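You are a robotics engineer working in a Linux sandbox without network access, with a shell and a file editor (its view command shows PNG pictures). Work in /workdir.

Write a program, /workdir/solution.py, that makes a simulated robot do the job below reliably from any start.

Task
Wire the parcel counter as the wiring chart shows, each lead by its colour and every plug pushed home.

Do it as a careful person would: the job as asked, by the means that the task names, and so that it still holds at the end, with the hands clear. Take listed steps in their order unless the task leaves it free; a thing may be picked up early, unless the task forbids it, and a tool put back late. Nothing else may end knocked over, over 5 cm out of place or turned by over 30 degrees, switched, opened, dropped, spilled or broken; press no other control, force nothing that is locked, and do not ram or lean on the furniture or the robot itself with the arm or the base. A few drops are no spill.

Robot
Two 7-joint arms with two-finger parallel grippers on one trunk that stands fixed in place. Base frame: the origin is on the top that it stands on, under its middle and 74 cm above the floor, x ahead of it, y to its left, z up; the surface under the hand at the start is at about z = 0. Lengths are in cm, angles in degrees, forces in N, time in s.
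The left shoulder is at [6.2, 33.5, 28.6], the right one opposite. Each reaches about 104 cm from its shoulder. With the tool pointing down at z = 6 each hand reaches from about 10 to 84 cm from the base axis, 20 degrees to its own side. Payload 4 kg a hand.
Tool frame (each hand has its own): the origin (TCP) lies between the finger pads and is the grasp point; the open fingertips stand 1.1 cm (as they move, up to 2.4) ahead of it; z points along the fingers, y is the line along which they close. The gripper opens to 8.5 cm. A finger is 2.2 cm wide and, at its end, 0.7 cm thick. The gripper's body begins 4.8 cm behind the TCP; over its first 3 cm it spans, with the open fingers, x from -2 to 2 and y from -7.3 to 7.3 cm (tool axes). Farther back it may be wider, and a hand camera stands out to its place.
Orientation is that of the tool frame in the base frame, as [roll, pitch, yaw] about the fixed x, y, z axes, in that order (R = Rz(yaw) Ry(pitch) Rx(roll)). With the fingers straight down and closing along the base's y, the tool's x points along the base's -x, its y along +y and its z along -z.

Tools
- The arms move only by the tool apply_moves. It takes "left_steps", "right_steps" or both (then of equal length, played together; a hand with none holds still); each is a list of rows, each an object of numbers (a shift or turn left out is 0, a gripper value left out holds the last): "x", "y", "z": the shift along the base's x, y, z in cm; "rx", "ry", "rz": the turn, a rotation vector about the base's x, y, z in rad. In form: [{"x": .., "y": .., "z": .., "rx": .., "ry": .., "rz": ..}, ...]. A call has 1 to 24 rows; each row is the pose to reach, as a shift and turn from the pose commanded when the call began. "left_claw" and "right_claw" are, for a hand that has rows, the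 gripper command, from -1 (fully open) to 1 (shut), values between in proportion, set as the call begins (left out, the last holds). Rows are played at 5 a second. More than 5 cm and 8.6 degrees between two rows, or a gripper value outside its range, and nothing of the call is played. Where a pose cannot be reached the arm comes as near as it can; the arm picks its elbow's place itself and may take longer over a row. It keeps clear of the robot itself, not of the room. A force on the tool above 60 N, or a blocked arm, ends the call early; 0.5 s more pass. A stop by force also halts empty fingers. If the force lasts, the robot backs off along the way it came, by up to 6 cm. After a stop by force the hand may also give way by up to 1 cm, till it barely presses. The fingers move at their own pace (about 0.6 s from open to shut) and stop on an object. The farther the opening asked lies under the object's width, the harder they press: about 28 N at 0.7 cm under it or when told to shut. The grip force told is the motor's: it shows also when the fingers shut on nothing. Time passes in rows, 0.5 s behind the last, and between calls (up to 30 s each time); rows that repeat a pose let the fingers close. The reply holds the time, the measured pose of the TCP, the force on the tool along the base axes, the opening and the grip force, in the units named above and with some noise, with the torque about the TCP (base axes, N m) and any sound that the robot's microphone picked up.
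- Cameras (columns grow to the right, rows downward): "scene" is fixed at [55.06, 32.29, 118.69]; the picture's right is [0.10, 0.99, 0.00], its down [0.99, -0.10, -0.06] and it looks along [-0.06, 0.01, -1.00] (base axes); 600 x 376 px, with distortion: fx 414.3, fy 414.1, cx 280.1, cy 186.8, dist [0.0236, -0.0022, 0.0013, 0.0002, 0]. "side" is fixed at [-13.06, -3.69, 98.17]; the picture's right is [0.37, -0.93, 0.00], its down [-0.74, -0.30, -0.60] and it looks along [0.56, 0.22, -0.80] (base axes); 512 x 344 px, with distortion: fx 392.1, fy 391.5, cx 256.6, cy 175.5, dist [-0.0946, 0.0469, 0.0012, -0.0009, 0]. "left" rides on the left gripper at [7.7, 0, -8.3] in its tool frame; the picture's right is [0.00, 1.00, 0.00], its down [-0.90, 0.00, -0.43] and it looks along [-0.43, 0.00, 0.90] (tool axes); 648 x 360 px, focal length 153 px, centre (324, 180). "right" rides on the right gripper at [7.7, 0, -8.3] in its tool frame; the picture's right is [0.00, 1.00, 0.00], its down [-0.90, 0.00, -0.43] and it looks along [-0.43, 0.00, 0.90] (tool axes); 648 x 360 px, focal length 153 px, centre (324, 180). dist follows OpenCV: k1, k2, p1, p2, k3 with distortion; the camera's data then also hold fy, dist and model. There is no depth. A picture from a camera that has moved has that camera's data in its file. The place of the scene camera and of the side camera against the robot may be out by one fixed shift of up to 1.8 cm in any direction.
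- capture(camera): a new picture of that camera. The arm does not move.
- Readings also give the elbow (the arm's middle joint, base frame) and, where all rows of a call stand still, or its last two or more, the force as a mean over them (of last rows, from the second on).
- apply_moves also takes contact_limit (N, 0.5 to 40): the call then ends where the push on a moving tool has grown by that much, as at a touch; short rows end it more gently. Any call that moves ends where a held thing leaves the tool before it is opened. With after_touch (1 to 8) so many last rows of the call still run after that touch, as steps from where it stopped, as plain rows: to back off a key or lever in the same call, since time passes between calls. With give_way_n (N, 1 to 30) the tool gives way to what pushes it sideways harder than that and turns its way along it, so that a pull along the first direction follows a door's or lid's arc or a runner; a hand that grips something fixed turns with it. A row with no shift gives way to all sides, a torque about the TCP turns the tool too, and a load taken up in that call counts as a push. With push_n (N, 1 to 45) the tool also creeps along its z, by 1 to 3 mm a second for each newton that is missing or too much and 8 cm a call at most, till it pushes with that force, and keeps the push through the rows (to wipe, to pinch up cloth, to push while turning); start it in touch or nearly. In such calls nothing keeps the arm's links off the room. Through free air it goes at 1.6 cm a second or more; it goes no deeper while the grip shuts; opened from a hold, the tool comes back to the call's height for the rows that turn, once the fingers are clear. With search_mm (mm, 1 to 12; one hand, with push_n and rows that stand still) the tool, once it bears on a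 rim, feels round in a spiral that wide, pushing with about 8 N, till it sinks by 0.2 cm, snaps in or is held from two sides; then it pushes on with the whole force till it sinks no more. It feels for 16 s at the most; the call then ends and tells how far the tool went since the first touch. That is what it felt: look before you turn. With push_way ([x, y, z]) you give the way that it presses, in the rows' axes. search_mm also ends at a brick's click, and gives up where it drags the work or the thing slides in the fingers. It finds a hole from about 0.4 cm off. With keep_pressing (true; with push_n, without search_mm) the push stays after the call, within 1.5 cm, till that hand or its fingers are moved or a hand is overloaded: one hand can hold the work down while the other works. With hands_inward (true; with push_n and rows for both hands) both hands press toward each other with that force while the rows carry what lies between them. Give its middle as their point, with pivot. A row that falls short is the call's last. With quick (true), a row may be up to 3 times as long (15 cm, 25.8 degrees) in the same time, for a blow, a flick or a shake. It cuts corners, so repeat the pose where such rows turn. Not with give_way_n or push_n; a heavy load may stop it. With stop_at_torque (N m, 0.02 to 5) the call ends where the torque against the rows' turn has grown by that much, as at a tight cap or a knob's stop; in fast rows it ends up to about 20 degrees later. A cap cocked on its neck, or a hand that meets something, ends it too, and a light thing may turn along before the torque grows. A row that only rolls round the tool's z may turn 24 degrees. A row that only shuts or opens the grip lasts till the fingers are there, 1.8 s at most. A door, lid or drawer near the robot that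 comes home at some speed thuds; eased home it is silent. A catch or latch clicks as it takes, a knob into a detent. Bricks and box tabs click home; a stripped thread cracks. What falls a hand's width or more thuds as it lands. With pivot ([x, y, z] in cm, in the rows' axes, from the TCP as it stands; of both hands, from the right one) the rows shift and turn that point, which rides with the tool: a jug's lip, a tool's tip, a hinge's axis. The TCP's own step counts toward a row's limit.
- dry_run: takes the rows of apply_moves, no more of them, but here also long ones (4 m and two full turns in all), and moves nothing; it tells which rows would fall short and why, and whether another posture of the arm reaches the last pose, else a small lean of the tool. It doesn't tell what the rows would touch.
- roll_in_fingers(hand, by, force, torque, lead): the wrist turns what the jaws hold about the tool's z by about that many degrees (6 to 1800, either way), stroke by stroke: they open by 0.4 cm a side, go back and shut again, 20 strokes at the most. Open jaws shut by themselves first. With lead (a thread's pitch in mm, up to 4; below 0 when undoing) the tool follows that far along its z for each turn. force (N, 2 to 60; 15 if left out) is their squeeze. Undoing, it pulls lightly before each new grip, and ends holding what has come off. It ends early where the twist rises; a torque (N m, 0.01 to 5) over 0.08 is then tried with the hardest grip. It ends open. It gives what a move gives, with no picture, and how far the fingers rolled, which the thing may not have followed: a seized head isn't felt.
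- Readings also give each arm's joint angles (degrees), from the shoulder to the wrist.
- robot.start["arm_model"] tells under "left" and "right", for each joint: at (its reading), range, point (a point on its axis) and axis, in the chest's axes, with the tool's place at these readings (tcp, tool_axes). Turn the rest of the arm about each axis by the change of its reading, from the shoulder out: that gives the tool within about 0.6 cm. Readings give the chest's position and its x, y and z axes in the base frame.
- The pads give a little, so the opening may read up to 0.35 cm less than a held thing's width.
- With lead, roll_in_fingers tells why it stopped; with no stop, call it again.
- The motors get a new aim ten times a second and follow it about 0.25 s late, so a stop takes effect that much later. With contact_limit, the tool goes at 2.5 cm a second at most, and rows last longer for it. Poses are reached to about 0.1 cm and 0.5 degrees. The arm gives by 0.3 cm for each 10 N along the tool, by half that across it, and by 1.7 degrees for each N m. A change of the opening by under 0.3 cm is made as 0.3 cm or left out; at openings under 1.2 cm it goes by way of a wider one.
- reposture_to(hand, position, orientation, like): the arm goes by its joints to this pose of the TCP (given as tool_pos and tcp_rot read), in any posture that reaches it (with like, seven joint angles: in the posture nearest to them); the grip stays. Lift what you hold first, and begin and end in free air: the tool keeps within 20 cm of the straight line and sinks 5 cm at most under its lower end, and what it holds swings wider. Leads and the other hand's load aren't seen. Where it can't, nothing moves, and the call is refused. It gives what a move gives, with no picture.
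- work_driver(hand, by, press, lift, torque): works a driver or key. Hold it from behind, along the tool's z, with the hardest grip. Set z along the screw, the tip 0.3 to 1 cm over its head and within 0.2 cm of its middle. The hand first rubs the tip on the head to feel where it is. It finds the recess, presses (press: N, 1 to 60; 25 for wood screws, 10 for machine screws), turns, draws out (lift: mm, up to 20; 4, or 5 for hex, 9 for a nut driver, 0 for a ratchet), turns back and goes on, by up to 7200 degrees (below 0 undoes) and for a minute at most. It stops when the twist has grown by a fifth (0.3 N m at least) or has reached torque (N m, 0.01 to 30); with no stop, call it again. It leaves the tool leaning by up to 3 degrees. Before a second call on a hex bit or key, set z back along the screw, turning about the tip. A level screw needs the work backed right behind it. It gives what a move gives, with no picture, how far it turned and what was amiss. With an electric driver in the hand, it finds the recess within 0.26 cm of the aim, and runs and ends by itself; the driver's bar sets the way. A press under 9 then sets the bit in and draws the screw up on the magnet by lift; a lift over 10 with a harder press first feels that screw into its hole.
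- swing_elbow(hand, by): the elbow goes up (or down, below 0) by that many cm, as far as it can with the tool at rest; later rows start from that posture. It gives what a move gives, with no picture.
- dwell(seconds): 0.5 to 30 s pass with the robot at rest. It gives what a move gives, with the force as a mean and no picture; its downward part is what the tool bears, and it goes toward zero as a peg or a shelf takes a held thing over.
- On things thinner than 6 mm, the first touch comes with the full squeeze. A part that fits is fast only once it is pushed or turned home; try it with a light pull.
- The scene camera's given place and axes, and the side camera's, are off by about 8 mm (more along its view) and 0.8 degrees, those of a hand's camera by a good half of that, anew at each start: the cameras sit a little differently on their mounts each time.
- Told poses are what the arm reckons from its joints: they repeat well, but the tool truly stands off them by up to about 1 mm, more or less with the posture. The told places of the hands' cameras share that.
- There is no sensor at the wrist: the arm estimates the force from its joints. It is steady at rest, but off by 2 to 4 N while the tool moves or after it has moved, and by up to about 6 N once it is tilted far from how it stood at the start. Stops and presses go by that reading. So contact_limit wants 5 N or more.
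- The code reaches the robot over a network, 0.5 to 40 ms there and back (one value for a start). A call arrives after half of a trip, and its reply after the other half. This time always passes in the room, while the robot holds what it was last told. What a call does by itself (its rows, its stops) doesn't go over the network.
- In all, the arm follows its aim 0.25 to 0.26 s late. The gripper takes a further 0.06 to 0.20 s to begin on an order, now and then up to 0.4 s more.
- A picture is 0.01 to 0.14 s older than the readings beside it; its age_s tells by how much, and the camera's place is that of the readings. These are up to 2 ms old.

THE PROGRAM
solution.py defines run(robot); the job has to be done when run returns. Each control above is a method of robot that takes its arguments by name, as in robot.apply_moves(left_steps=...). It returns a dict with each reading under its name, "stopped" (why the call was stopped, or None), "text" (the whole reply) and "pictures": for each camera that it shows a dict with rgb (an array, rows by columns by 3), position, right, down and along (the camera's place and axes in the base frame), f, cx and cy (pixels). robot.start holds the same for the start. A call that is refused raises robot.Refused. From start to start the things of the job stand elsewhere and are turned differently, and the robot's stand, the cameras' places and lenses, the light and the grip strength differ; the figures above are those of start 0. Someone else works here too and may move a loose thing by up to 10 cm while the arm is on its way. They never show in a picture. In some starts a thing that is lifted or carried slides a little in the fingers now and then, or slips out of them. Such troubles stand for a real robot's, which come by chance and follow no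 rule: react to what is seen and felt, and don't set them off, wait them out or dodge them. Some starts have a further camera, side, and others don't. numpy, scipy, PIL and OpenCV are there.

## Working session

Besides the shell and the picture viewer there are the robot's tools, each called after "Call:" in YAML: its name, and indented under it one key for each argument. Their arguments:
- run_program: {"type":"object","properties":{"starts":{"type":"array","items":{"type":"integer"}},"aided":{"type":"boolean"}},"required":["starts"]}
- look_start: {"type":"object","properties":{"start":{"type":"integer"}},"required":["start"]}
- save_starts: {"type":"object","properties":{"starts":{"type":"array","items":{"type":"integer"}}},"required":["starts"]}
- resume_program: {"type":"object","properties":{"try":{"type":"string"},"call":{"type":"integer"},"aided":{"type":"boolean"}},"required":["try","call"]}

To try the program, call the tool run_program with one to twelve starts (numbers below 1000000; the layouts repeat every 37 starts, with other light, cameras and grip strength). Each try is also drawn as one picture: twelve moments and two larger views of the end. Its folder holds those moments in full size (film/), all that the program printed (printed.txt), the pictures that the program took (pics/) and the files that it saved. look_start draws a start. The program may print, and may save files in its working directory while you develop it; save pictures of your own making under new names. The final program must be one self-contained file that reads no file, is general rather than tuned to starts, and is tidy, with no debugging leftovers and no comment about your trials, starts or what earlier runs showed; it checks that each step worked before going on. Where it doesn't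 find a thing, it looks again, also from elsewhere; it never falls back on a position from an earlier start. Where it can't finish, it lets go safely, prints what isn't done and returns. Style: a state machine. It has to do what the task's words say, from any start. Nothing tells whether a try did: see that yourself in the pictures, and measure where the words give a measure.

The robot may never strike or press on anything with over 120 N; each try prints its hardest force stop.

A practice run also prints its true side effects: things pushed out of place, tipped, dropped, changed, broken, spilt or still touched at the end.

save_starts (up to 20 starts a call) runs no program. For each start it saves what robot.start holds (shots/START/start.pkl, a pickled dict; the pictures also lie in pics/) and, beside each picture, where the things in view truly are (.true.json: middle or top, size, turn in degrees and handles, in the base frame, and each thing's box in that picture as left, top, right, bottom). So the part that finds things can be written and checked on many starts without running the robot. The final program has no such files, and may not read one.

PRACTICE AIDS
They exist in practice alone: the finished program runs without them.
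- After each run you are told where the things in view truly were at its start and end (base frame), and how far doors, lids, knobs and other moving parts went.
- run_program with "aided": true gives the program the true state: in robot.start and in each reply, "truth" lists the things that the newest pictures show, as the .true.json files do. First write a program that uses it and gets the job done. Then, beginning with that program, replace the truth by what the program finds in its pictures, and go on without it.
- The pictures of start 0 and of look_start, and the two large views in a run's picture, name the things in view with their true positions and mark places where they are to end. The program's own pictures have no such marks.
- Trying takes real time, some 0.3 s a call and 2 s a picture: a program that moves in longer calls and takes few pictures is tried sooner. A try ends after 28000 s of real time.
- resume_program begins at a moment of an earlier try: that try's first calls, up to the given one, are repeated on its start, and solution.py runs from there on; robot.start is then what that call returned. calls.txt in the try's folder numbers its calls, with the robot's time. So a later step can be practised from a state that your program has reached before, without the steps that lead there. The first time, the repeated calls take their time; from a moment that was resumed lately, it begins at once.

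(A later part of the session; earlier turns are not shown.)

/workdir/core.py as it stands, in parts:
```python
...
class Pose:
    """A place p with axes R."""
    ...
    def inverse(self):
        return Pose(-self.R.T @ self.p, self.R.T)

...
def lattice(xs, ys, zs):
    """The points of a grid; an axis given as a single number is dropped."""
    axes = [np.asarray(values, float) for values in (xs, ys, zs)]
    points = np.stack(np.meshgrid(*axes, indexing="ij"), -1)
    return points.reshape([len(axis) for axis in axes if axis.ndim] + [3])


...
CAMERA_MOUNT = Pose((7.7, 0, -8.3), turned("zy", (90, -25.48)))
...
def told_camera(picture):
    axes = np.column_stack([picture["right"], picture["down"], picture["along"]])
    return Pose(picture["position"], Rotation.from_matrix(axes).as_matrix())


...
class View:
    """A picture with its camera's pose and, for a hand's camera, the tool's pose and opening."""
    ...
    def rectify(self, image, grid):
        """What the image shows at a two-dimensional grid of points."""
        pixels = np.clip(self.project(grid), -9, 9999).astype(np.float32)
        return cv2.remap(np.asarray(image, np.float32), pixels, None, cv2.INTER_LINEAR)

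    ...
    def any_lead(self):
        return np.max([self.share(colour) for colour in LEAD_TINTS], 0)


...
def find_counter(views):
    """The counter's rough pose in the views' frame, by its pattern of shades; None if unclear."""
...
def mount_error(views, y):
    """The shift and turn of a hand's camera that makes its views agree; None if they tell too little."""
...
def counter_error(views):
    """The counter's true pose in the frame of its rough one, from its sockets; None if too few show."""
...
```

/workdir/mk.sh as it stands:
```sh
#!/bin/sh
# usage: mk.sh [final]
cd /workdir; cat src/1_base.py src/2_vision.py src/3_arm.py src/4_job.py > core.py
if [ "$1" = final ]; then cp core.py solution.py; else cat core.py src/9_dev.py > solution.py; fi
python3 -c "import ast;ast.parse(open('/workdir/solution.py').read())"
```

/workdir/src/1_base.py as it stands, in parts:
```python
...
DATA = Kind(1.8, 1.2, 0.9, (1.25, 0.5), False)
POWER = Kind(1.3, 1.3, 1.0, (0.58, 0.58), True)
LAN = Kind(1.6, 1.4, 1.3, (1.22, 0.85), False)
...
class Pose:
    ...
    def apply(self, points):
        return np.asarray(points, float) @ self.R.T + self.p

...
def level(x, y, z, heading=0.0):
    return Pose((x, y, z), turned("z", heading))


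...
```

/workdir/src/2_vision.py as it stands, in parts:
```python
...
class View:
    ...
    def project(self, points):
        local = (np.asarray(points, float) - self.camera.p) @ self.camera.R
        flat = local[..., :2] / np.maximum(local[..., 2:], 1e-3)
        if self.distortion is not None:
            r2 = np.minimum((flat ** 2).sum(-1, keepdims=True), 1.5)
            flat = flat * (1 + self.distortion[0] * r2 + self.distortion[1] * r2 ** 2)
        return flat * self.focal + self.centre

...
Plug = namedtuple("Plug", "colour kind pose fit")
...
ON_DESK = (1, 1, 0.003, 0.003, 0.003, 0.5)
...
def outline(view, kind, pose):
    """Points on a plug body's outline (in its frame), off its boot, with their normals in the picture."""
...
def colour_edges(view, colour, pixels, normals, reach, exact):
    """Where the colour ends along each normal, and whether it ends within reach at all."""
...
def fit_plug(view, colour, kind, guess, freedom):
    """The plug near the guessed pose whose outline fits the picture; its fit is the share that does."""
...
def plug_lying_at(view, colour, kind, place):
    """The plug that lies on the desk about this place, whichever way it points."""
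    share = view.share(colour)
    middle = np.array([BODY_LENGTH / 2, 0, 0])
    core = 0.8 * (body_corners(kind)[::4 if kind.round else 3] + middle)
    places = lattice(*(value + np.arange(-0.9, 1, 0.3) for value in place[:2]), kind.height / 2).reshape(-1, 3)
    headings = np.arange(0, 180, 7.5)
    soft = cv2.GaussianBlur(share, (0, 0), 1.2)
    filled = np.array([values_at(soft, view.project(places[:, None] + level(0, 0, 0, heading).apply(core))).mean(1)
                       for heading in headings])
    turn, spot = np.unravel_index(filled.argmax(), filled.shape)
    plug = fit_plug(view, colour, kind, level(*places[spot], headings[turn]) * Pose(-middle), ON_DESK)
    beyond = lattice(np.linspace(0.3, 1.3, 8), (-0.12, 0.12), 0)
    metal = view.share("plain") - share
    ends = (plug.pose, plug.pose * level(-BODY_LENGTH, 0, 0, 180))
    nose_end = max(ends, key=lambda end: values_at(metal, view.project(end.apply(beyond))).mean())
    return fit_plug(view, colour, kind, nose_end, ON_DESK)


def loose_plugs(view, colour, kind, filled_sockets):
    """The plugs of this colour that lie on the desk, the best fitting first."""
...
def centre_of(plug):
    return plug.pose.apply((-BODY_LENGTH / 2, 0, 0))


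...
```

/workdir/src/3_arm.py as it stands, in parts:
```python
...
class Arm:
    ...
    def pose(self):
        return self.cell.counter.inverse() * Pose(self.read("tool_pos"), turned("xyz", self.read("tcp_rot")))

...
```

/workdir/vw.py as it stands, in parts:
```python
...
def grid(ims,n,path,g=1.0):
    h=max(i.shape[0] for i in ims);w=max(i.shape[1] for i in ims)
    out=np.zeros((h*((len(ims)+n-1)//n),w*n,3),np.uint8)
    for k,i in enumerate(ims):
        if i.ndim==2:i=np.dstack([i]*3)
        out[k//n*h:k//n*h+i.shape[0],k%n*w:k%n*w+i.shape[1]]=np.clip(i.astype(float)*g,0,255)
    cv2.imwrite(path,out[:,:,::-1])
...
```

```bash
cd /workdir && cat src/4_job.py; cat src/9_dev.py; cat t7.py; cat vw.py
```

```text
# ---------------------------------------------------------------- handling a plug

def grip_pose(plug, along=GRIP_AT, tilt=8.0, roll=0.0, floor=0.2):
    """The tool's pose with the pads' middle so far along the plug and their lowest corner at floor."""
    tool = tool_at(0, 0, 0, plug.pose.heading, tilt, roll)
    tips = tool.apply(lattice((-PAD_HALF, PAD_HALF), np.array((-1, 1)) * (plug.kind.width / 2 + 0.9), FINGERTIP))
    height = floor - tips[..., 2].min()
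    aim = plug.pose.apply((along, 0, 0))
    ahead = (aim[2] - height) / tool.R[2, 2]
    return tool.moved(*(aim - ahead * tool.R[:, 2]))


def carry_path(start, goal, turn_side):
    """The poses of a plug from where it lies to over its goal; a half turn goes by turn_side."""
    heading = (start.heading - 45 * turn_side + 180) % 360 - 180 + 45 * turn_side
    lifted = start.raised_to(CARRY_HEIGHT)
    drawn_back = lifted.moved(x=min(-6 - lifted.p[0], 0))
    above = goal.moved(x=min(-4 - goal.p[0], 0)).raised_to(CARRY_HEIGHT)
    halfway = level(*(drawn_back.p + above.p) / 2, (heading + goal.heading) / 2)
    return [lifted, drawn_back, halfway.moved(x=-abs(heading) / 45), above]


def cable_course(end, other_end):
    """Roughly how a lead's cable runs, seen from above, with its plugs at these poses."""
    t = np.linspace(0, 1, 80)[:, None]
    for bulge in range(2, 40, 2):
        a, b = (pose.apply(lattice(-BODY_LENGTH - BOOT_LENGTH - np.array([0, bulge]), 0, 0))[:, :2]
                for pose in (end, other_end))
        course = (1 - t) ** 3 * a[0] + 3 * t * (1 - t) ** 2 * a[1] + 3 * t ** 2 * (1 - t) * b[1] + t ** 3 * b[0]
        if np.linalg.norm(np.diff(course, axis=0), axis=1).sum() > CABLE_LENGTH:
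            break
    return np.vstack([end.p[:2], course])


def calibration_poses(y, size):
    """Poses that show one part of the desk with the wrist turned about each of its axes."""
    return [tool_at(x, y + size * aside, z, *(size * np.array(angles))) for x, aside, z, *angles in (
        (-6, 0, 18, 0, 0, 0), (-8, 8, 18, -40, 0, 0), (-6, 3, 21, -10, 0, 22), (-3, 0, 19, 0, 28, 0),
        (-6, -3, 21, 10, 0, -22), (-8, -8, 18, 40, 0, 0), (-12, 0, 18, 0, -15, 0), (-7, 5, 24, 25, 10, 0),
        (-7, -5, 15, -25, 10, 0))]


# ---------------------------------------------------------------- the job

Task = namedtuple("Task", "plug socket view")
TRIES_PER_SOCKET = 10
MOST_TROUBLES = 40


class Job:
    """The state machine: each state is a method that returns the next state, or None at the end."""

    def __init__(self, robot):
        self.cell = Cell(robot)
        self.arm = self.cell.arms[0]
        self.surveyed = False
        self.wiring = {}            # socket: the colour that the chart gives it
        self.filled = set()         # sockets whose plug is home
        self.audited = set()        # of those, the ones seen home since a lead was last handled
        self.tries = Counter()      # by socket or by the name of a step
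        self.task = None
        self.grip = None            # the tool's pose for taking the task's plug
        self.path = []              # the plug's poses from there on
        self.after_grip = None      # the state that follows a good grip
        self.hold = None            # the held plug's pose in the tool's frame
        self.first_seen = None      # and how that pose looked when it was known best
        self.seat = None            # the plug's pose when home, as seen from close by

    def run(self):
        state = self.locate_counter
        while state:
            try:
                state = state()
            except Trouble as trouble:
                print(f"{state.__name__}: {trouble}")
                self.tries["trouble"] += 1
                given_up = self.tries["trouble"] > MOST_TROUBLES
                state = None if state == self.finish else self.finish if given_up else self.recover
        missing = [socket.name for socket in SOCKETS if socket not in self.filled]
        print("Not done, no plug is home in: " + ", ".join(missing) if missing else "Every plug is home.")

    def attempt(self, step):
        """Count an attempt at a step; tells how many came before."""
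        self.tries[step] += 1
        return self.tries[step] - 1

    def mate_of(self, socket):
        """The socket at the other end of the same lead."""
        return next(other for other in SOCKETS if other != socket and self.wiring[other] == self.wiring[socket])

    def arm_for(self, *ys):
        """The arm that best reaches these places along the row."""
        def strain(arm):
            x, y, _ = arm.shoulder
            behind_the_row = 100 * (x > -15)
            return max(np.hypot(x + 8, y - place) for place in ys) + behind_the_row - 6 * (arm is self.arm)
        return min(self.cell.arms, key=strain)

    def use(self, arm):
        """Work with this arm from now on; tells whether its camera is calibrated."""
        if arm is not self.arm:
            self.arm.park()
            self.arm = arm
        return arm.calibrated

    def next_step(self):
        if not self.arm.calibrated:
            return self.calibrate_camera
        if not self.surveyed:
            return self.survey_sockets
        if not self.wiring:
            return self.read_chart
        return self.choose_plug

    # getting to know the place

    def locate_counter(self):
        pictures = list(self.cell.robot.start["pictures"].values())
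        for turn in (40, -80, 0):
            counter = find_counter([View(picture, told_camera(picture)) for picture in pictures])
            if counter:
                self.cell.counter = counter
                self.arm = self.arm_for(SOCKETS[-1].y)
                self.arm.other.park()
                return self.next_step
            for arm in self.cell.arms:
                arm.move(tool_at(*arm.pose.raised_to(42).p, arm.pose.heading + turn), rest=1)
            pictures += [self.cell.robot.capture(camera=name)["pictures"][name] for name in ("scene", "left", "right")]
        print("The counter was not found.")
        return None

    def calibrate_camera(self):
        """Find how this hand's camera truly sits, from views of the desk with the wrist turned."""
        attempt = self.attempt(("calibrate", self.arm.side))
        x, y, _ = self.arm.shoulder
        places = sorted(range(-24, 25, 6), key=lambda place: abs(np.hypot(x + 6, y - place) - 46) + abs(place) / 9)
        choices = [(place, size) for size in (1, 0.7) for place in places[attempt:attempt + 3]]
        plan = self.arm.plan([calibration_poses(*choice) for choice in choices])
        if attempt > 3 or not plan:
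            print(f"The {self.arm.side} camera could not be calibrated.")
            return self.finish
        self.arm.begin(plan, FULL_GAP)
        views = []
        for pose in calibration_poses(*choices[plan.option]):
            self.arm.move(pose, rest=2)
            views.append(self.arm.look())
        error = mount_error(views, choices[plan.option][0])
        if error:
            self.arm.mount, self.arm.calibrated = self.arm.mount * error, True
        return self.next_step

    def survey_sockets(self):
        """Look along the devices' fronts and fix the counter's pose by its sockets."""
        attempt = self.attempt("survey")
        views = []
        for y in np.arange(-26, 27, 10.4) + 2.5 * attempt:
            poses = [tool_at(-7, y, 9 + attempt, 0, tilt) for tilt in (28, 18, 8)]
            if np.linalg.norm((poses[0].p - self.arm.shoulder)[:2]) < 68 and self.arm.visit(poses, FULL_GAP):
                views.append(self.arm.look())
        error = counter_error(views) if views else None
        if error:
            self.cell.counter, self.surveyed = self.cell.counter * error, True
        elif attempt >= 2:
            print("The sockets were not found.")
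            return self.finish
        return self.next_step

    def read_chart(self):
        own_side = np.sign(self.arm.shoulder[1])
        for x, y, z in ((9, 4, 36), (12, 0, 32), (6, 10, 32), (12, -4, 38)):
            if self.arm.visit([tool_at(x, own_side * y, z, 0, tilt) for tilt in (45, 35)], FULL_GAP):
                self.wiring = chart_colours(self.arm.look())
                if self.wiring:
                    return self.next_step
        print("The chart could not be read.")
        return self.finish

    # picking a plug

    def choose_plug(self):
        """Look over the desk and pick the plug that is best taken next."""
        wanted = [socket for socket in SOCKETS if socket not in self.filled and self.tries[socket] < TRIES_PER_SOCKET]
        if not wanted:
            return self.audit
        y = min(wanted[-1].y + 10, np.mean([wanted[-1].y, self.mate_of(wanted[-1]).y]) + 6)
        if not self.use(self.arm_for(y)):
            return self.next_step
        for count, (x, aside, z) in enumerate(((-8, 0, 19), (-8, 14, 19), (-8, -14, 19), (-16, 0, 28), (-5, 0, 14))):
            poses = [tool_at(x, np.clip(y + aside, -28, 28) * part, z, 0, tilt)
                     for part in (1, 0.7, 0.4) for tilt in (0, 15)]
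            if self.arm.visit(poses, 3):
                tasks = self.rank_tasks(self.arm.look(), wanted, whole_leads=count < 3)
                if tasks:
                    self.task = tasks[0]
                    ready = self.use(self.arm_for(self.task.plug.pose.p[1], self.task.socket.y))
                    return self.inspect_plug if ready else self.next_step
        print(f"No loose {self.wiring[wanted[-1]]} plug was found for {wanted[-1].name}.")
        self.tries[wanted[-1]] += TRIES_PER_SOCKET // 2
        self.task = Task(None, wanted[-1], None)
        return self.check_socket

    def rank_tasks(self, view, wanted, whole_leads):
        """The loose plugs in view with their sockets; first those that lie free and will bury no other."""
        leads = {}
        for colour in dict.fromkeys(self.wiring[socket] for socket in wanted):
            free = [socket for socket in SOCKETS if self.wiring[socket] == colour and socket not in self.filled]
            leads[colour] = (loose_plugs(view, colour, free[0].kind, self.filled)[:len(free)], free)
        ranked = []
        for colour, (plugs, free) in leads.items():
            if len(plugs) == 2:
                leftward = sum(plug.pose.R[:, 1] for plug in plugs) + (0, 1, 0)
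                plugs.sort(key=lambda plug: -centre_of(plug) @ leftward)
            elif plugs and len(free) == 2:
                free = [] if whole_leads else sorted(free, key=lambda socket: abs(socket.y - plugs[0].pose.p[1]))
            others = [plug for name, (group, _) in leads.items() if name != colour for plug in group]
            for plug, socket in zip(plugs, free):
                far_end = next((twin.pose for twin in plugs if twin is not plug), seat_of(self.mate_of(socket)))
                course = cable_course(seat_of(socket), far_end)
                buried = sum(ramp(np.linalg.norm(course - centre_of(other)[:2], axis=1).min(), 4.5, 1.5)
                             for other in others)
                crowded = cable_height_beside([view], plug, GRIP_AT) > 0
                cost = (3 * buried + crowded + self.tries[socket] + abs(plug.pose.p[1] - socket.y) / 8
                        + (socket.y - wanted[-1].y) / 15)
                if socket in wanted:
                    ranked.append((cost, Task(plug, socket, view)))
        return [task for _, task in sorted(ranked, key=lambda entry: entry[0])]

    def inspect_plug(self):
        """Look at the chosen plug from close by."""
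        plug, socket, _ = self.task
        self.attempt(socket)
        x, y, _ = centre_of(plug)
        poses = [tool_at(min(x, -4), y, z, heading, tilt, roll) for heading in (plug.pose.heading, 0)
                 for roll in (0, 15, -15, 30, -30) for tilt in (0, 15, 30) for z in (8, 13)]
        if not self.arm.visit([pose for pose in poses if hand_is_clear(pose)], plug.kind.width + 0.9):
            raise Trouble(f"the {plug.colour} plug is out of reach")
        view = self.arm.look()
        found = [seen for seen in loose_plugs(view, plug.colour, plug.kind, self.filled)
                 if np.linalg.norm(centre_of(seen) - centre_of(plug)) < 1.5]
        if not found:
            print(f"The {plug.colour} plug is no longer where it was seen.")
            return self.choose_plug
        views = [self.task.view, view]
        self.task = Task(found[0], socket, view)
        return self.plan_grip(views)

    def plan_grip(self, views):
        """Find a grip that takes the plug to its socket, or else one that takes it to a better place."""
        plug, socket, _ = self.task
        turn_side = np.sign(socket.y - self.mate_of(socket).y)
        cables = {along: cable_height_beside(views, plug, along) for along in (GRIP_AT, -2.4, -0.6, -3.1, 0.3)}
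        if cables[GRIP_AT] and self.tries[socket] == 1:
            return self.choose_plug
        seat = seat_of(socket)
        front = seat.moved(x=-plug.kind.nose - STAND_OFF)
        ways = []
        if cables[GRIP_AT] < 0.8:
            floor = 0.45 if cables[GRIP_AT] else 0.2
            grips = [grip_pose(plug, GRIP_AT, tilt, 0, floor) for tilt in (8, 16, 0, 24, 30, 36)]
            ways.append((grips, carry_path(plug.pose, front, turn_side) + [front, seat], self.carry_plug))
        spot = self.free_spot(views[0])
        grips = [grip_pose(plug, along, tilt, roll, 0.45 if cables[along] else 0.2)
                 for along in sorted(cables, key=lambda along: round(cables[along] + 0.3))
                 for roll in (0, 10, -10, 18, -18, 26, -26) for tilt in (0, 15, -15, 30, -30)]
        ways.append((grips, carry_path(plug.pose, spot, turn_side) + [spot], self.shift_plug))
        for grips, path, state in ways:
            chains = [[grip.moved(z=4), grip] + [pose * plug.pose.inverse() * grip for pose in path] for grip in grips]
            chains = [chain for chain in chains if all(map(hand_is_clear, chain))]
            plan = self.arm.plan(chains)
            if plan:
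                self.grip, self.path, self.after_grip = chains[plan.option][1], path, state
                self.arm.begin(plan)
                return self.grip_plug
        raise Trouble(f"no grip was found for the {plug.colour} plug")

    def free_spot(self, view):
        """A pose on bare desk, near the task's socket and easy to reach, at which to lay its plug."""
        plug, socket, _ = self.task
        cell = 0.25
        grid = lattice(np.arange(-26, -2, cell), socket.y + np.arange(-18, 18, cell), 0.5)
        taken = (view.rectify(cv2.dilate(view.any_lead(), None), grid) > 0.4) | (view.rectify(view.unhidden(), grid) < 1)
        taken &= np.linalg.norm(grid - centre_of(plug), axis=2) > 2
        room = cell * cv2.distanceTransform(np.pad(~taken, 1).astype(np.uint8), cv2.DIST_L2, 5)[1:-1, 1:-1]
        reach = np.linalg.norm((grid - self.arm.shoulder)[..., :2], axis=2)
        tether = np.linalg.norm(grid - seat_of(self.mate_of(socket)).p, axis=2)
        merit = (np.minimum(room, 3.5) - np.linalg.norm(grid - (-9, socket.y, 0), axis=2) / 10
                 - np.maximum(reach - 68, 0) - np.maximum(27 - reach, 0) - np.maximum(tether - 27, 0)
                 - np.maximum(grid[..., 0] + 7, 0))
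        x, y, _ = grid.reshape(-1, 3)[merit.argmax()]
        return level(x + BODY_LENGTH / 2, y, plug.kind.height / 2)

    def grip_plug(self):
        plug = self.task.plug
        self.audited.clear()
        self.arm.settle(self.grip.moved(z=4))
        self.arm.move(self.grip, stride=0.5, contact_limit=9)
        self.arm.settle(self.grip)
        self.arm.set_gap(0)
        self.hold = self.arm.pose.inverse() * plug.pose
        self.hold = Pose(self.hold.p * (1, 0, 1), turned("y", np.degrees(np.arctan2(-self.hold.R[2, 0], self.hold.R[0, 0]))))
        view = self.arm.look()
        seen = fit_plug(view, plug.colour, plug.kind, view.tool * self.hold, IN_HAND)
        self.first_seen = view.tool.inverse() * seen.pose
        if self.arm.gap < 0.9:
            raise Trouble(f"the fingers missed the {plug.colour} plug")
        if self.after_grip != self.shift_plug and (abs(self.arm.gap - plug.kind.width) > 0.12 or seen.fit < 0.5):
            raise Trouble(f"the {plug.colour} plug sits badly in the fingers (opening {self.arm.gap} cm)")
        return self.after_grip

    def take_along(self, poses, stride=2.0, **options):
        """Move the held plug through these poses of its own."""
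        self.arm.move(*[pose * self.hold.inverse() for pose in poses], stride=stride, **options)
        if self.arm.gap < 0.9:
            raise Trouble("the plug slipped out of the fingers")

    def shift_plug(self):
        """Lay the held plug where it can be gripped properly."""
        self.arm.move(self.arm.pose.moved(z=2), stride=1)
        self.take_along(self.path[1:-1])
        return self.lay_down

    def lay_down(self):
        """Lower the held plug to the desk and let it go."""
        tool = self.arm.pose
        lowest = min(tool.apply(HAND)[:, 2].min(), (tool * self.hold).apply(body_corners(self.task.plug.kind))[:, 2].min())
        self.arm.play(steps_along([tool, tool.moved(z=0.15 - lowest)], 0.6)[:24], contact_limit=6)
        self.let_go()
        return self.next_step

    def let_go(self):
        self.arm.set_gap(self.task.socket.kind.width + 1.0)
        self.hold = None
        self.arm.move(self.arm.pose.moved(z=2), self.arm.pose.moved(z=5.5), stride=1.5, rest=1)

    # plugging it in

    def carry_plug(self):
        self.take_along(self.path[:-1], rest=1)
        self.tries["push"] = 0
        return self.aim_plug

    def aim_plug(self):
        """See how the plug now sits in the fingers and where exactly the socket is."""
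        plug, socket, _ = self.task
        view = self.arm.look()
        seen = fit_plug(view, plug.colour, plug.kind, view.tool * self.first_seen, IN_HAND)
        slide = (view.tool * self.first_seen).inverse() * seen.pose
        sideways = (view.tool.inverse() * seen.pose).p[1]
        if seen.fit < 0.5:
            return self.withdraw_plug
        if np.linalg.norm(slide.apply((-1.4, 0, 0)) - (-1.4, 0, 0)) > 0.12:
            self.hold, self.first_seen = self.hold * slide, self.first_seen * slide
        point, score = SocketMatch(view, socket, 0.8).best_near(seat_of(socket).p, 0.5)
        self.seat = seat_of(socket)
        if score > 0.5:
            self.seat = self.seat.moved(y=point[1] - socket.y)
            self.hold = self.hold.moved(y=sideways - self.hold.p[1])
        return self.push_plug

    def push_plug(self):
        """Push straight in; if that has failed, let the tool feel for the socket."""
        attempt = self.attempt("push")
        home = self.seat * self.hold.inverse()
        before = home.moved(x=-self.task.plug.kind.nose - 0.3)
        self.arm.move(before, stride=0.6, rest=1)
        self.arm.settle(before)
        if attempt == 0:
            self.arm.play(steps_along([before, home.moved(x=1.2)], 0.125), contact_limit=PUSH_FORCE)
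        else:
            self.arm.play([self.arm.pose] * 4, push_n=PUSH_FORCE, search_mm=4,
                          push_way=self.cell.counter.R[:, 0].tolist())
        if self.cell.heard_snap():
            return self.release_plug
        print(f"No snap at {self.task.socket.name}.")
        self.take_along([self.seat.moved(x=-self.task.plug.kind.nose - STAND_OFF)], 0.5, rest=1)
        return self.aim_plug if attempt == 0 else self.withdraw_plug

    def withdraw_plug(self):
        """Take a plug that would not go in back to the desk, to grip it afresh."""
        self.path = carry_path(self.arm.pose * self.hold, self.free_spot(self.task.view), 0)
        return self.shift_plug

    def release_plug(self):
        self.let_go()
        return self.check_socket

    def seated_plug(self, view, socket):
        return fit_plug(view, self.wiring[socket], socket.kind, seat_of(socket), IN_SOCKET)

    def check_socket(self):
        """See whether the task's socket has its plug, and whether that is home."""
        socket = self.task.socket
        self.filled.discard(socket)
        for x, z in ((-2.5, 10.5), (-4, 9), (-2, 13)):
            poses = [tool_at(x - tilt / 20, socket.y, z, 0, tilt) for tilt in (8, 20, 36)]
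            close = x == -2.5 and np.linalg.norm(self.arm.pose.p - poses[0].p) < 2
            if close or self.arm.visit(poses, socket.kind.width + 1.0):
                plug = self.seated_plug(self.arm.look(), socket)
                if plug.fit > 0.5 and plug.pose.p[0] > -0.25:
                    self.filled.add(socket)
                    self.audited.add(socket)
                    return self.next_step
        print(f"The plug of {socket.name} is not home.")
        return self.next_step

    def audit(self):
        """With all leads laid, see once more that each plug is still home."""
        unseen = [socket for socket in SOCKETS if socket in self.filled - self.audited]
        if not unseen:
            return self.finish
        self.task = Task(None, unseen[0], None)
        return self.check_socket if self.use(self.arm_for(unseen[0].y)) else self.next_step

    # ending, well or not

    def recover(self):
        """After trouble: put down what is held, get clear and go on."""
        if self.hold and self.arm.gap > 0.9:
            return self.lay_down
        if self.task:
            self.let_go()
        return self.next_step

    def finish(self):
        if self.hold:
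            self.lay_down()
        self.arm.visit([self.arm.free_air_near(self.arm.pose)])
        return None


def run(robot):
    Job(robot).run()


# ---- development recorder
import pickle as _pk, time as _tm, traceback as _tb, sys as _sys, io as _io
class _Rec:
    def __init__(s, robot):
        s._r=robot; s.start=robot.start; s.Refused=robot.Refused; s.log=[]; s.job=None; s.state=None
    def __getattr__(s, name):
        def f(**k):
            e=dict(name=name,args=k,state=s.state); s.log.append(e)
            j=s.job
            e['job']=dict(side=j.arm.side,counter=(j.cell.counter.p,j.cell.counter.R),mount=(j.arm.mount.p,j.arm.mount.R),
                hold=j.hold and (j.hold.p,j.hold.R),socket=j.task and SOCKETS.index(j.task.socket),filled=[SOCKETS.index(x) for x in j.filled],
                plug=j.task and j.task.plug and (j.task.plug.pose.p,j.task.plug.pose.R),seat=j.seat and j.seat.p)
            try: r=getattr(s._r,name)(**k)
            except s.Refused as x: e['refused']=str(x); raise
            e['reply']={a:b for a,b in r.items() if a!='pictures'}
            e['reply']['pictures']={c:{a:b for a,b in p.items() if a!='rgb'} for c,p in r['pictures'].items()}
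            return r
        return f
def run(robot):
    rec=_Rec(robot); job=Job(rec); rec.job=job; t0=_tm.time(); notes=[]
    def note(*a): notes.append('[%d] '%len(rec.log)+' '.join(map(str,a)))
    globals()['print']=note
    import functools
    for n in [n for n,f in vars(Job).items() if callable(f) and f.__code__.co_argcount==1 and n not in('run','__init__')]:
        def wrap(f,n=n):
            @functools.wraps(f)
            def g():
                old=rec.state; rec.state=n
                try: return f()
                finally: rec.state=old
            return g
        setattr(job,n,wrap(getattr(job,n)))
    try: job.run()
    except Exception: note(_tb.format_exc()[-900:])
    finally:
        st={a:b for a,b in robot.start.items() if a!='pictures'}
        st['pictures']={c:{a:b for a,b in p.items() if a!='rgb'} for c,p in robot.start['pictures'].items()}
        _pk.dump(dict(start=st,log=rec.log,notes=notes),open('log.pkl','wb'))
        _sys.stdout.write('%d notes; %s (%.0f s real)\n'%(len(notes),notes[-1][-300:],_tm.time()-t0))
from core import *
import pickle,time
np.set_printoptions(precision=2,suppress=True,linewidth=170)
for s in (0,1,5,6,18,23):
    S=pickle.load(open(f'runs/004_start{s}/shots_left.pkl','rb'));d=pickle.load(open(f'shots/{s}/start.pkl','rb'))
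    C=find_counter([View(p,told_camera(p)) for p in d['pictures'].values()]);mount=CAMERA_MOUNT
    def V(tag):
        out=[]
        for x in S:
            if x['tag']==tag:
                t=C.inverse()*Pose(x['read']['left_tool_pos'],told_camera(x['pic']).R@CAMERA_MOUNT.R.T);out.append(View(x['pic'],t*mount,t,x['read']['left_finger_gap']))
        return out
    t0=time.time();e=mount_error(V('cal'),30 if s==5 else 0);mount=mount*e;t1=time.time()
    ce=counter_error(V('sock'));C=C*ce;t2=time.time()
    w=chart_colours(V('chart')[0]);print(s,e.p,C.p,C.heading,w and ''.join(c[0] for c in w.values()),t1-t0,t2-t1)
    v=V('over')[0];out=[];t0=time.time()
    for col,kind in dict(yellow=DATA,red=POWER,green=DATA,blue=LAN,orange=LAN).items():
        for p in loose_plugs(v,col,kind,[]):
            q=C*p.pose;c=q.apply((kind.nose-(3.6+kind.nose)/2,0,0));t=min([t for t in S[0]['truth'] if t['name']==col+' plug'],key=lambda t:np.linalg.norm(c-t['centre']))
            out.append('%s %.2f %.2f %.0f'%(col[0],p.fit,np.linalg.norm(c-t['centre']),(q.heading-t['yaw']-90+180)%360-180))
    print('   ',' | '.join(out),time.time()-t0)
import cv2,numpy as np,pickle
def grid(ims,n,path,g=1.0):
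    h=max(i.shape[0] for i in ims);w=max(i.shape[1] for i in ims)
    out=np.zeros((h*((len(ims)+n-1)//n),w*n,3),np.uint8)
    for k,i in enumerate(ims):
        if i.ndim==2:i=np.dstack([i]*3)
        out[k//n*h:k//n*h+i.shape[0],k%n*w:k%n*w+i.shape[1]]=np.clip(i.astype(float)*g,0,255)
    cv2.imwrite(path,out[:,:,::-1])
def crop(im,x,y,w,h,k): return cv2.resize(im[y:y+h,x:x+w],None,fx=k,fy=k,interpolation=cv2.INTER_CUBIC)
def gam(im,g=.6): return (255*(im/255.)**g).astype(np.uint8)
```

```bash
cd /workdir && cat > t8.py <<'E'
from core import *
import pickle,time
np.set_printoptions(precision=2,suppress=True,linewidth=170)
out={}
for s in (0,1,5,6,18,23):
    S=pickle.load(open(f'runs/004_start{s}/shots_left.pkl','rb'));d=pickle.load(open(f'shots/{s}/start.pkl','rb'))
    C=find_counter([View(p,told_camera(p)) for p in d['pictures'].values()]);mount=CAMERA_MOUNT
    def V(tag):
        out=[]
        for x in S:
            if x['tag']==tag:
                t=C.inverse()*Pose(x['read']['left_tool_pos'],told_camera(x['pic']).R@CAMERA_MOUNT.R.T);out.append(View(x['pic'],t*mount,t,x['read']['left_finger_gap']))
        return out
    e=mount_error(V('cal'),30 if s==5 else 0);mount=mount*e
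    ce=counter_error(V('sock'));C=C*ce
    out[s]=((C.p,C.R),(mount.p,mount.R))
pickle.dump(out,open('cal6.pkl','wb'))
E
python3 t8.py; cat > t9.py <<'E'
from core import *
from vw import *
import pickle,time,sys
np.set_printoptions(precision=2,suppress=True,linewidth=170)
cal=pickle.load(open('cal6.pkl','rb'))
def load(s):
    S=pickle.load(open(f'runs/004_start{s}/shots_left.pkl','rb'))
    C,mount=Pose(*cal[s][0]),Pose(*cal[s][1])
    vs=[]
    for x in S:
        t=C.inverse()*Pose(x['read']['left_tool_pos'],told_camera(x['pic']).R@CAMERA_MOUNT.R.T);v=View(x['pic'],t*mount,t,x['read']['left_finger_gap']);v.tag=x['tag'];v.truth=x['truth'];vs.append(v)
    return C,vs
if __name__=='__main__':
    ims=[]
    for s in (0,6):
        C,vs=load(s)
        v=[v for v in vs if v.tag=='cal'][0]
        print(v.camera.p)
        g=lattice(np.arange(2,-24,-.1),np.arange(30,-30,-.1),.65)
        ims+= [v.rectify(v.rgb,g),255*v.rectify(v.any_lead(),g)]
    grid(ims,2,'v/a.png')
E
rm -f v/a.png; python3 t9.py
```

```text
[-13.52  -0.27  25.69]
[-13.11  -0.23  26.33]
```

View /workdir/v/a.png

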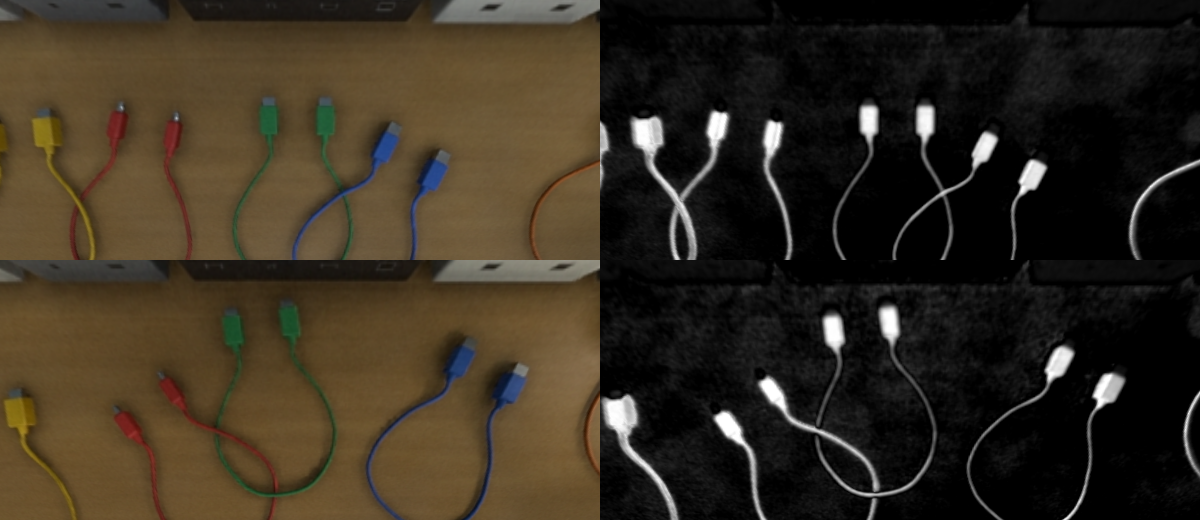

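```bash
cd /workdir && cat > t10.py <<'E'
from t9 import *
KIND=dict(yellow=DATA,red=POWER,green=DATA,blue=LAN,orange=LAN)
def true_plugs(C,truth):
    out=[]
    for t in truth:
        if t['name'].endswith(' plug'):
            col=t['name'].split()[0];k=KIND[col]
            p=level(*t['centre'],t['yaw']+90)*Pose(((3.6+k.nose)/2-k.nose,0,0))
            out.append(Plug(col,k,C.inverse()*p,1))
    return out
if __name__=='__main__':
  for s in (0,1,5,6,18,23):
    C,vs=load(s)
    T=[]
    for v in vs:
        for p in true_plugs(C,v.truth):
            if all(np.linalg.norm(p.pose.p-q.pose.p)>.5 for q in T):T.append(p)
    for tag in sys.argv[1:]:
      for v in [v for v in vs if v.tag==tag][:1 if tag=='cal' else 3]:
        out=[];t0=time.time()
        for col,kind in KIND.items():
            for p in loose_plugs(v,col,kind,[]):
                t=min([t for t in T if t.colour==col],key=lambda t:np.linalg.norm(centre_of(t)-centre_of(p)))
                out.append('%s%+.0f %.2f %.2f %.0f'%(col[0],t.pose.p[1]-v.camera.p[1],p.fit,np.linalg.norm(centre_of(t)-centre_of(p)),(p.pose.heading-t.pose.heading+180)%360-180))
        print(s,tag,' | '.join(out),'%.1f'%(time.time()-t0))
E
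python3 t10.py over cal plug
```

```text
0 over y+31 0.65 0.25 169 | o-33 0.94 0.05 -5 0.7
0 cal  0.5
0 plug o-4 0.71 0.31 -0 0.4
0 plug o-4 0.63 0.54 1 0.3
0 plug  0.3
1 over y+36 0.94 0.37 -170 | y+41 0.89 0.44 -165 0.5
1 cal  0.6
1 plug o-2 0.66 0.22 -0 0.5
1 plug o-2 0.62 0.33 -1 | o-8 0.58 0.38 -1 0.7
1 plug  0.3
5 over b-53 0.58 0.47 111 0.3
5 cal y-7 0.55 0.45 -1 0.6
5 plug r+13 0.52 1.35 -159 0.4
5 plug y+19 0.94 0.13 0 0.4
5 plug  0.4
6 over  0.4
6 cal  0.7
6 plug  0.4
6 plug o-6 0.93 0.04 0 0.4
6 plug o-15 0.89 0.17 -2 0.5
18 over  0.3
18 cal y+26 0.88 0.07 -1 | y+31 0.73 0.04 -2 0.8
18 plug o-3 1.00 0.09 -0 0.9
18 plug o-8 1.00 0.09 -0 | o-3 0.71 0.14 0 0.8
18 plug  0.5
23 over y+35 0.97 0.21 4 0.4
23 cal y+35 0.94 0.22 -1 0.6
23 plug  0.5
23 plug b+15 0.52 0.26 -129 0.6
23 plug  0.6
```

```bash
cd /workdir && cat > t11.py <<'E'
from t10 import *
C,vs=load(0);v=[v for v in vs if v.tag=='cal'][0]
for t in true_plugs(C,v.truth):
    a=fit_plug(v,t.colour,t.kind,t.pose,ON_DESK);b=plug_lying_at(v,t.colour,t.kind,centre_of(t))
    pts,n=outline(v,t.kind,t.pose);px=v.project(t.pose.apply(pts))
    print(t.colour,t.pose.p,a.pose.p,a.fit,b.pose.p,b.fit,((px-px.mean(0))*n).sum(1).mean(),[colour_edges(v,t.colour,px,n,r,e)[1].mean().round(2) for r,e in((7,0),(4,0),(2.5,1))])
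E
python3 t11.py; cat pfit.py | head -90
```

```text
yellow [-10.42  31.01   0.6 ] [-10.39  31.2    0.6 ] 0.9466666666666667 [-16.46  31.46   0.6 ] 0.2840909090909091 10.221111387618857 [np.float64(0.96), np.float64(0.96), np.float64(0.93)]
yellow [-9.8  25.36  0.6 ] [-9.81 25.49  0.6 ] 0.9444444444444444 [-15.4   23.23   0.6 ] 0.25 9.73318586458578 [np.float64(0.97), np.float64(0.97), np.float64(0.96)]
red [-9.19 17.87  0.7 ] [-9.14 17.97  0.7 ] 1.0 [-6.51 17.36  0.65] 0.0 5.945243561602812 [np.float64(1.0), np.float64(1.0), np.float64(1.0)]
red [-10.13  12.31   0.7 ] [-10.1   12.49   0.7 ] 1.0 [-7.34 12.31  0.65] 0.0 5.800693162038397 [np.float64(1.0), np.float64(1.0), np.float64(1.0)]
green [-8.62  3.01  0.6 ] [-8.59  3.16  0.6 ] 0.9454545454545454 [-5.86  2.74  0.6 ] 0.0 7.316602047750745 [np.float64(0.96), np.float64(0.96), np.float64(0.89)]
green [-8.64 -2.53  0.6 ] [-8.61 -2.49  0.6 ] 1.0 [-14.24  -2.53   0.6 ] 0.0 7.192979611316887 [np.float64(1.0), np.float64(1.0), np.float64(0.98)]
blue [-11.47  -9.05   0.7 ] [-11.48  -9.06   0.7 ] 0.9166666666666666 [ -9.08 -10.51   0.7 ] 0.0 8.14259157952733 [np.float64(1.0), np.float64(1.0), np.float64(0.92)]
blue [-14.19 -13.87   0.7 ] [-14.2  -13.78   0.7 ] 0.8955223880597015 [-11.79 -15.3    0.7 ] 0.0 9.592875974419592 [np.float64(0.99), np.float64(0.97), np.float64(0.91)]
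orange [ -9.43 -33.53   0.7 ] [ -9.35 -33.46   0.7 ] 0.5285714285714286 [ -6.99 -34.6    0.7 ] 0.0 10.514081680443013 [np.float64(0.63), np.float64(0.57), np.float64(0.51)]
orange [-12.27 -38.31   0.7 ] [-12.24 -38.23   0.7 ] 0.8354430379746836 [ -9.85 -39.4    0.7 ] 0.0 11.59362763525116 [np.float64(0.94), np.float64(0.94), np.float64(0.54)]
from sock import *
from scipy.ndimage import map_coordinates
TINT=dict(yellow=(.113,.367),red=(.42,.26),green=(-.31,.09),blue=(-.136,-.286),orange=(.31,.375),wood=(.117,.21),plain=(.04,.04))
KIND=dict(yellow='usb',green='usb',red='round',blue='lan',orange='lan')
DIM=dict(usb=(1.8,1.2,.9,.6),round=(1.3,1.3,1.,.6),lan=(1.6,1.4,1.3,.7))
def chroma(c):
    c=np.asarray(c,np.float32)+4;s=c.sum(-1);return np.stack([(c[...,0]-c[...,1])/s,(c[...,0]+c[...,1]-2*c[...,2])/s/2],-1)
def balanced(rgb):
    px=rgb[::3,::3].reshape(-1,3);c=chroma(px);w=np.median(px[(c[:,1]>.1)&(c[:,0]>0)&(c[:,0]<.25)],0)
    return rgb*(np.array([130,96,52])/w).astype(np.float32)
def member(bal,col):
    c=chroma(cv2.GaussianBlur(bal,(0,0),.6));t=np.array(TINT[col])
    return np.clip(np.min([(c-o)@((t-o)/((t-o)**2).sum()) for k,o in TINT.items() if k!=col],0),0,1).astype(np.float32)
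def body(kind,b=.07):
    w,h,_,_=DIM[kind]
    if kind=='round':
        a=np.arange(24)*np.pi/12
        return np.vstack([np.c_[np.full(24,x),r*np.cos(a),r*np.sin(a)] for x,r in ((0,.53),(-.15,.65),(-2.6,.65),(-2.8,.5))])
    return np.array([[-1.4+i*(1.4-b*(m!=0)),j*(w/2-b*(m!=1)),k*(h/2-b*(m!=2))] for i in(1,-1) for j in(1,-1) for k in(1,-1) for m in range(3)])
def fit(v,col,p,R,sig,mode='A',grow=1e-3):
    bal=balanced(v.rgb);M=member(bal,col);B=body(KIND[col]);x=np.zeros(7);sig=np.r_[sig,grow]
    def pose(x): 
        Q=R@Rot.from_rotvec(x[3:6]).as_matrix();return p+R@(x[:3]+[-1.4,0,0])+1.4*Q[:,0],Q
    for it,reach in enumerate((7,4,2.5,2.5)):
        q,Q=pose(x);idx=cv2.convexHull(v.project(q+B@Q.T).astype(np.float32),returnPoints=False)[:,0]
        P=[];N=[]
        for a,b in zip(B[idx],B[np.roll(idx,-1)]):
            d=v.project(q+Q@b)-v.project(q+Q@a);L=np.linalg.norm(d)
            if L<.7:continue
            k=int(L+.5);P+=[a+(b-a)*(i+.5)/k for i in range(k)];N+=[np.array([d[1],-d[0]])/L]*k
        P=np.array(P);N=np.array(N);S=v.project(q+P@Q.T)
        boot=v.project(q+np.outer(np.linspace(-2.8,-4.2,12),Q[:,0]));sc=153/((q-2.8*Q[:,0]-v.pos)@v.R[:,2])
        keep=np.linalg.norm(S[:,None]-boot,axis=2).min(1)>.36*sc+1.5;P,N,S=P[keep],N[keep],S[keep]
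        t=np.arange(-reach,reach+.01,.25);G=S[:,None]+t[:,None]*N[:,None]
        A=map_coordinates(M,[G[...,1],G[...,0]],order=1)
        if mode!='A' and it>=2:
            I=np.stack([map_coordinates(bal[...,c],[G[...,1],G[...,0]],order=1) for c in range(3)],-1)
            if mode=='L':I=I**2.2
            if mode=='C':I=I-I.mean(-1,keepdims=True)
            a,b=I[:,:4].mean(1),I[:,-4:].mean(1);w=a-b
            if mode in'BL': w=a-b*((a*b).sum(1)/(b*b).sum(1))[:,None]
            okk=(A[:,:4].mean(1)>.5)&(A[:,-4:].mean(1)<.5)
            A=((I-b[:,None])*w[:,None]).sum(-1)/((a-b)*w).sum(1)[:,None]*okk[:,None]
        cross=(A[:,:-1]>=.5)&(A[:,1:]<.5);j=np.where(cross,abs(t[:-1]),99).argmin(1);ok=cross.any(1);r=np.arange(len(j))
        off=t[j]+.25*(A[r,j]-.5)/(A[r,j]-A[r,j+1]+1e-9);E=(S+off[:,None]*N)[ok];Pk=P[ok];Nk=N[ok]
        def res(x):
            q,Q=pose(x);e=(((v.project(q+Pk@Q.T)-E)*Nk).sum(1)+x[6])/(reach/6)
            return np.r_[np.sign(e)*np.sqrt(np.log1p(e*e)),x/sig]
        x=least_squares(res,x,x_scale=np.minimum(sig,.2)).x
    e=res(x)[:-7]
    return *pose(x),(abs(e)<1.2).sum()/len(ok),x[6]
def yawR(h): return Rot.from_euler('z',h,degrees=True).as_matrix()
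if __name__=='__main__':
  MT=mounts();rng=np.random.default_rng(0)
  for mode in 'ABCL':
    for s in (0,1,6,18):
        S,H,O=load(s);seen=[t for t in S[0]['truth'] if 'plug' in t['name']][::-1];X=[x for x in S if x['tag']=='plug'];out=[];t0=time.time()
        for t,x in zip(seen,X):
            col=t['name'].split()[0];w,h,nose,_=DIM[KIND[col]];R=yawR(t['yaw']+90);p=np.r_[t['centre'][:2],h/2]+R[:,0]*(t['size'][2]/2-nose)
            q,Q,sc,g=fit(View(alt(x),MT[s]),col,p+np.r_[rng.normal(0,.2,2),0],yawR(t['yaw']+90+rng.normal(0,6)),[1,1,.001,.001,.001,.5],mode,1)
            out.append([*(q-p)[:2],np.degrees(Rot.from_matrix(Q@R.T).as_rotvec()[2]),sc,g])
        out=np.array(out);print(mode,s,out.mean(0).round(2),out.std(0).round(2),out[:,4].round(1))
    S=pickle.load(open('runs/005_start0/shots_left.pkl','rb'));out=[]
    for x in S:
        if x['tag'] not in('grip','pre'):continue
        tp=np.array(x['read']['left_tool_pos']);t=min([t for t in x['truth'] if 'plug' in t['name']],key=lambda t:np.linalg.norm(t['centre']-tp+2*Z))
        col=t['name'].split()[0];w,h,nose,_=DIM[KIND[col]];TR=rpy(x['read']['left_tcp_rot']);R=TR@tool0.T if 0 else yawR(np.degrees(np.arctan2(-TR[0,1],TR[1,1])))
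        if x['tag']=='grip':
            p=np.r_[t['centre'][:2],h/2]+R[:,0]*(t['size'][2]/2-nose);loc=TR.T@(p-tp);loc[1]=0;LR=TR.T@R
        p=tp+TR@loc;R=TR@LR
        q,Q,sc,g=fit(View(alt(x),MT[0]),col,p,R,[1,.3,1,.01,.3,.01],mode)
        out.append([*(R.T@(q-p)),np.degrees(Rot.from_matrix(R.T@Q).as_rotvec()[1]),sc])
    out=np.array(out);print('  hand',out.mean(0).round(2),out.std(0).round(2),'diff',(out[1::2]-out[::2]).mean(0).round(2),(out[1::2]-out[::2]).std(0).round(2))
```

```bash
cd /workdir && sed -i 's/headings\[turn\]) \* Pose(-middle), ON_DESK)/headings[turn]) * Pose(middle), ON_DESK)/' src/2_vision.py && ./mk.sh && python3 t10.py over cal plug
```

```text
0 over y+31 1.00 0.17 1 | y+26 1.00 0.11 -1 | r+18 1.00 0.14 -1 | r+13 1.00 0.17 0 | g-2 0.97 0.10 -2 | g+3 0.93 0.09 2 | b-9 0.97 0.03 -2 | b-14 0.91 0.05 -2 | o-38 1.00 0.04 -2 | o-33 0.94 0.05 -5 0.9
0 cal y+31 0.95 0.20 -0 | y+26 0.94 0.13 0 | r+18 1.00 0.17 -0 | r+13 1.00 0.21 0 | g-2 1.00 0.06 -0 | g+3 0.95 0.15 0 | b-9 0.92 0.02 -1 | b-14 0.90 0.10 -0 | o-33 0.53 0.08 1 0.9
0 plug o+1 1.00 0.13 1 | o-4 0.99 0.16 -0 0.5
0 plug o-9 1.00 0.15 -1 | o-4 0.99 0.15 1 0.3
0 plug g+8 0.92 0.07 3 | g+13 0.79 0.05 5 | b+1 0.95 0.08 1 | b-4 0.95 0.09 0 0.4
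1 over y+36 1.00 0.33 4 | y+41 0.97 0.31 5 | r+22 1.00 0.32 -0 | r+17 1.00 0.30 0 | b-9 0.93 0.11 -5 | b-14 0.91 0.11 -6 | o-38 0.95 0.11 1 | o-33 0.92 0.20 -0 0.7
1 cal y+36 1.00 0.23 1 | r+22 1.00 0.20 2 | r+17 1.00 0.26 2 | g+6 1.00 0.09 0 | g+9 0.93 0.15 2 | b-9 0.90 0.12 2 | b-15 0.89 0.10 2 0.5
1 plug b+21 0.93 0.07 0 | o+3 1.00 0.08 -0 | o-2 1.00 0.06 -0 0.4
1 plug b+16 0.93 0.06 0 | b+21 0.85 0.09 2 | o-8 1.00 0.04 0 | o-2 0.99 0.07 -1 0.4
1 plug b+3 0.97 0.06 -1 | b+8 0.95 0.06 1 | o-15 0.53 0.10 1 | o-21 0.51 0.16 2 0.4
5 over y-7 0.96 0.14 2 | y-1 0.93 0.14 3 | r-25 1.00 0.08 -2 | r-19 1.00 0.06 -1 | g-32 0.78 0.11 14 | g-38 0.74 0.06 19 | b-53 0.68 0.34 27 0.8
5 cal y-7 0.98 0.11 0 | y-1 0.94 0.11 -0 | r-19 1.00 0.13 -3 | r-25 0.98 0.13 -1 | g-32 0.77 0.21 3 0.5
5 plug r+13 0.98 0.11 2 | g+0 0.93 0.07 -0 | g-5 0.92 0.09 -3 | b-20 0.83 0.10 1 0.4
5 plug y+19 0.94 0.13 0 | r+6 1.00 0.10 -0 | r+1 1.00 0.06 -0 | g-7 0.85 0.11 -2 | g-13 0.80 0.14 5 0.7
5 plug y+13 0.99 0.10 0 | y+19 0.94 0.04 -0 | r-5 1.00 0.06 -2 | r+1 1.00 0.05 -0 | g-13 0.81 0.06 4 | g-18 0.76 0.10 5 0.7
6 over y+34 1.00 0.09 1 | y+28 1.00 0.07 0 | r+18 1.00 0.10 2 | r+14 1.00 0.06 2 | g+7 1.00 0.13 2 | g+2 1.00 0.11 -0 | b-21 0.90 0.18 -3 | b-16 0.90 0.15 -2 | o-32 0.91 0.25 -4 0.7
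6 cal y+34 0.90 0.13 0 | y+29 0.89 0.09 1 | r+14 1.00 0.07 2 | r+18 0.96 0.05 2 | g+7 1.00 0.09 1 | g+2 0.98 0.11 1 | b-21 0.95 0.08 2 | b-16 0.93 0.03 -1 0.7
6 plug b+17 0.83 0.12 -0 | o+6 1.00 0.09 0 | o-0 1.00 0.05 0 0.4
6 plug b+11 0.86 0.12 -0 | b+16 0.86 0.05 2 | o-6 1.00 0.04 0 | o-0 0.99 0.10 -0 0.5
6 plug g+19 0.93 0.14 3 | b+1 1.00 0.08 1 | b-4 0.99 0.14 0 | o-15 0.79 0.20 179 0.4
18 over y+26 0.97 0.16 4 | y+31 0.94 0.19 3 | r+26 1.00 0.20 2 | r+20 1.00 0.16 -0 | g+11 1.00 0.09 1 | g+6 1.00 0.14 -0 | b-10 0.93 0.05 -0 | b-15 0.90 0.10 3 | o-33 0.97 0.25 -1 | o-28 0.88 0.23 -8 0.6
18 cal y+26 0.91 0.17 1 | y+31 0.82 0.18 -0 | r+20 1.00 0.10 -1 | r+26 0.98 0.08 2 | g+11 1.00 0.09 1 | g+6 0.98 0.12 1 | b-15 0.91 0.14 1 | b-10 0.90 0.13 2 | o-33 0.55 0.19 0 | o-28 0.54 0.14 2 0.8
18 plug b+19 0.93 0.07 2 | b+15 0.92 0.06 1 | o+2 1.00 0.01 0 | o-3 1.00 0.09 -0 0.5
18 plug b+10 0.95 0.04 1 | b+14 0.93 0.05 1 | o-8 1.00 0.09 -0 | o-3 1.00 0.01 0 0.5
18 plug b+5 0.97 0.03 0 | b+10 0.96 0.02 1 | o-8 0.98 0.04 1 0.5
23 over y+40 0.97 0.22 3 | y+35 0.97 0.21 3 | r+24 1.00 0.21 -2 | r+19 1.00 0.28 2 | g+4 1.00 0.06 2 | g+10 0.97 0.08 1 | b-19 0.93 0.13 177 | b-14 0.93 0.11 -2 | o-34 0.94 0.17 -6 | o-29 0.91 0.30 -2 0.8
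23 cal y+35 0.94 0.25 2 | r+24 1.00 0.18 1 | r+19 1.00 0.20 2 | g+4 1.00 0.03 0 | g+10 0.98 0.12 1 | b-19 0.92 0.05 -2 | b-14 0.90 0.07 -2 | o-29 0.75 0.23 1 | o-34 0.59 0.15 -13 0.5
23 plug o+10 1.00 0.15 1 | o+5 1.00 0.09 -0 0.3
23 plug b+15 0.52 0.25 -130 | o+0 1.00 0.07 -1 | o+5 1.00 0.14 -0 0.4
23 plug g+19 0.67 0.16 -1 | b+1 0.97 0.09 1 | b-4 0.97 0.06 0 | o-14 0.79 0.14 0 | o-18 0.76 0.13 0 0.5
```

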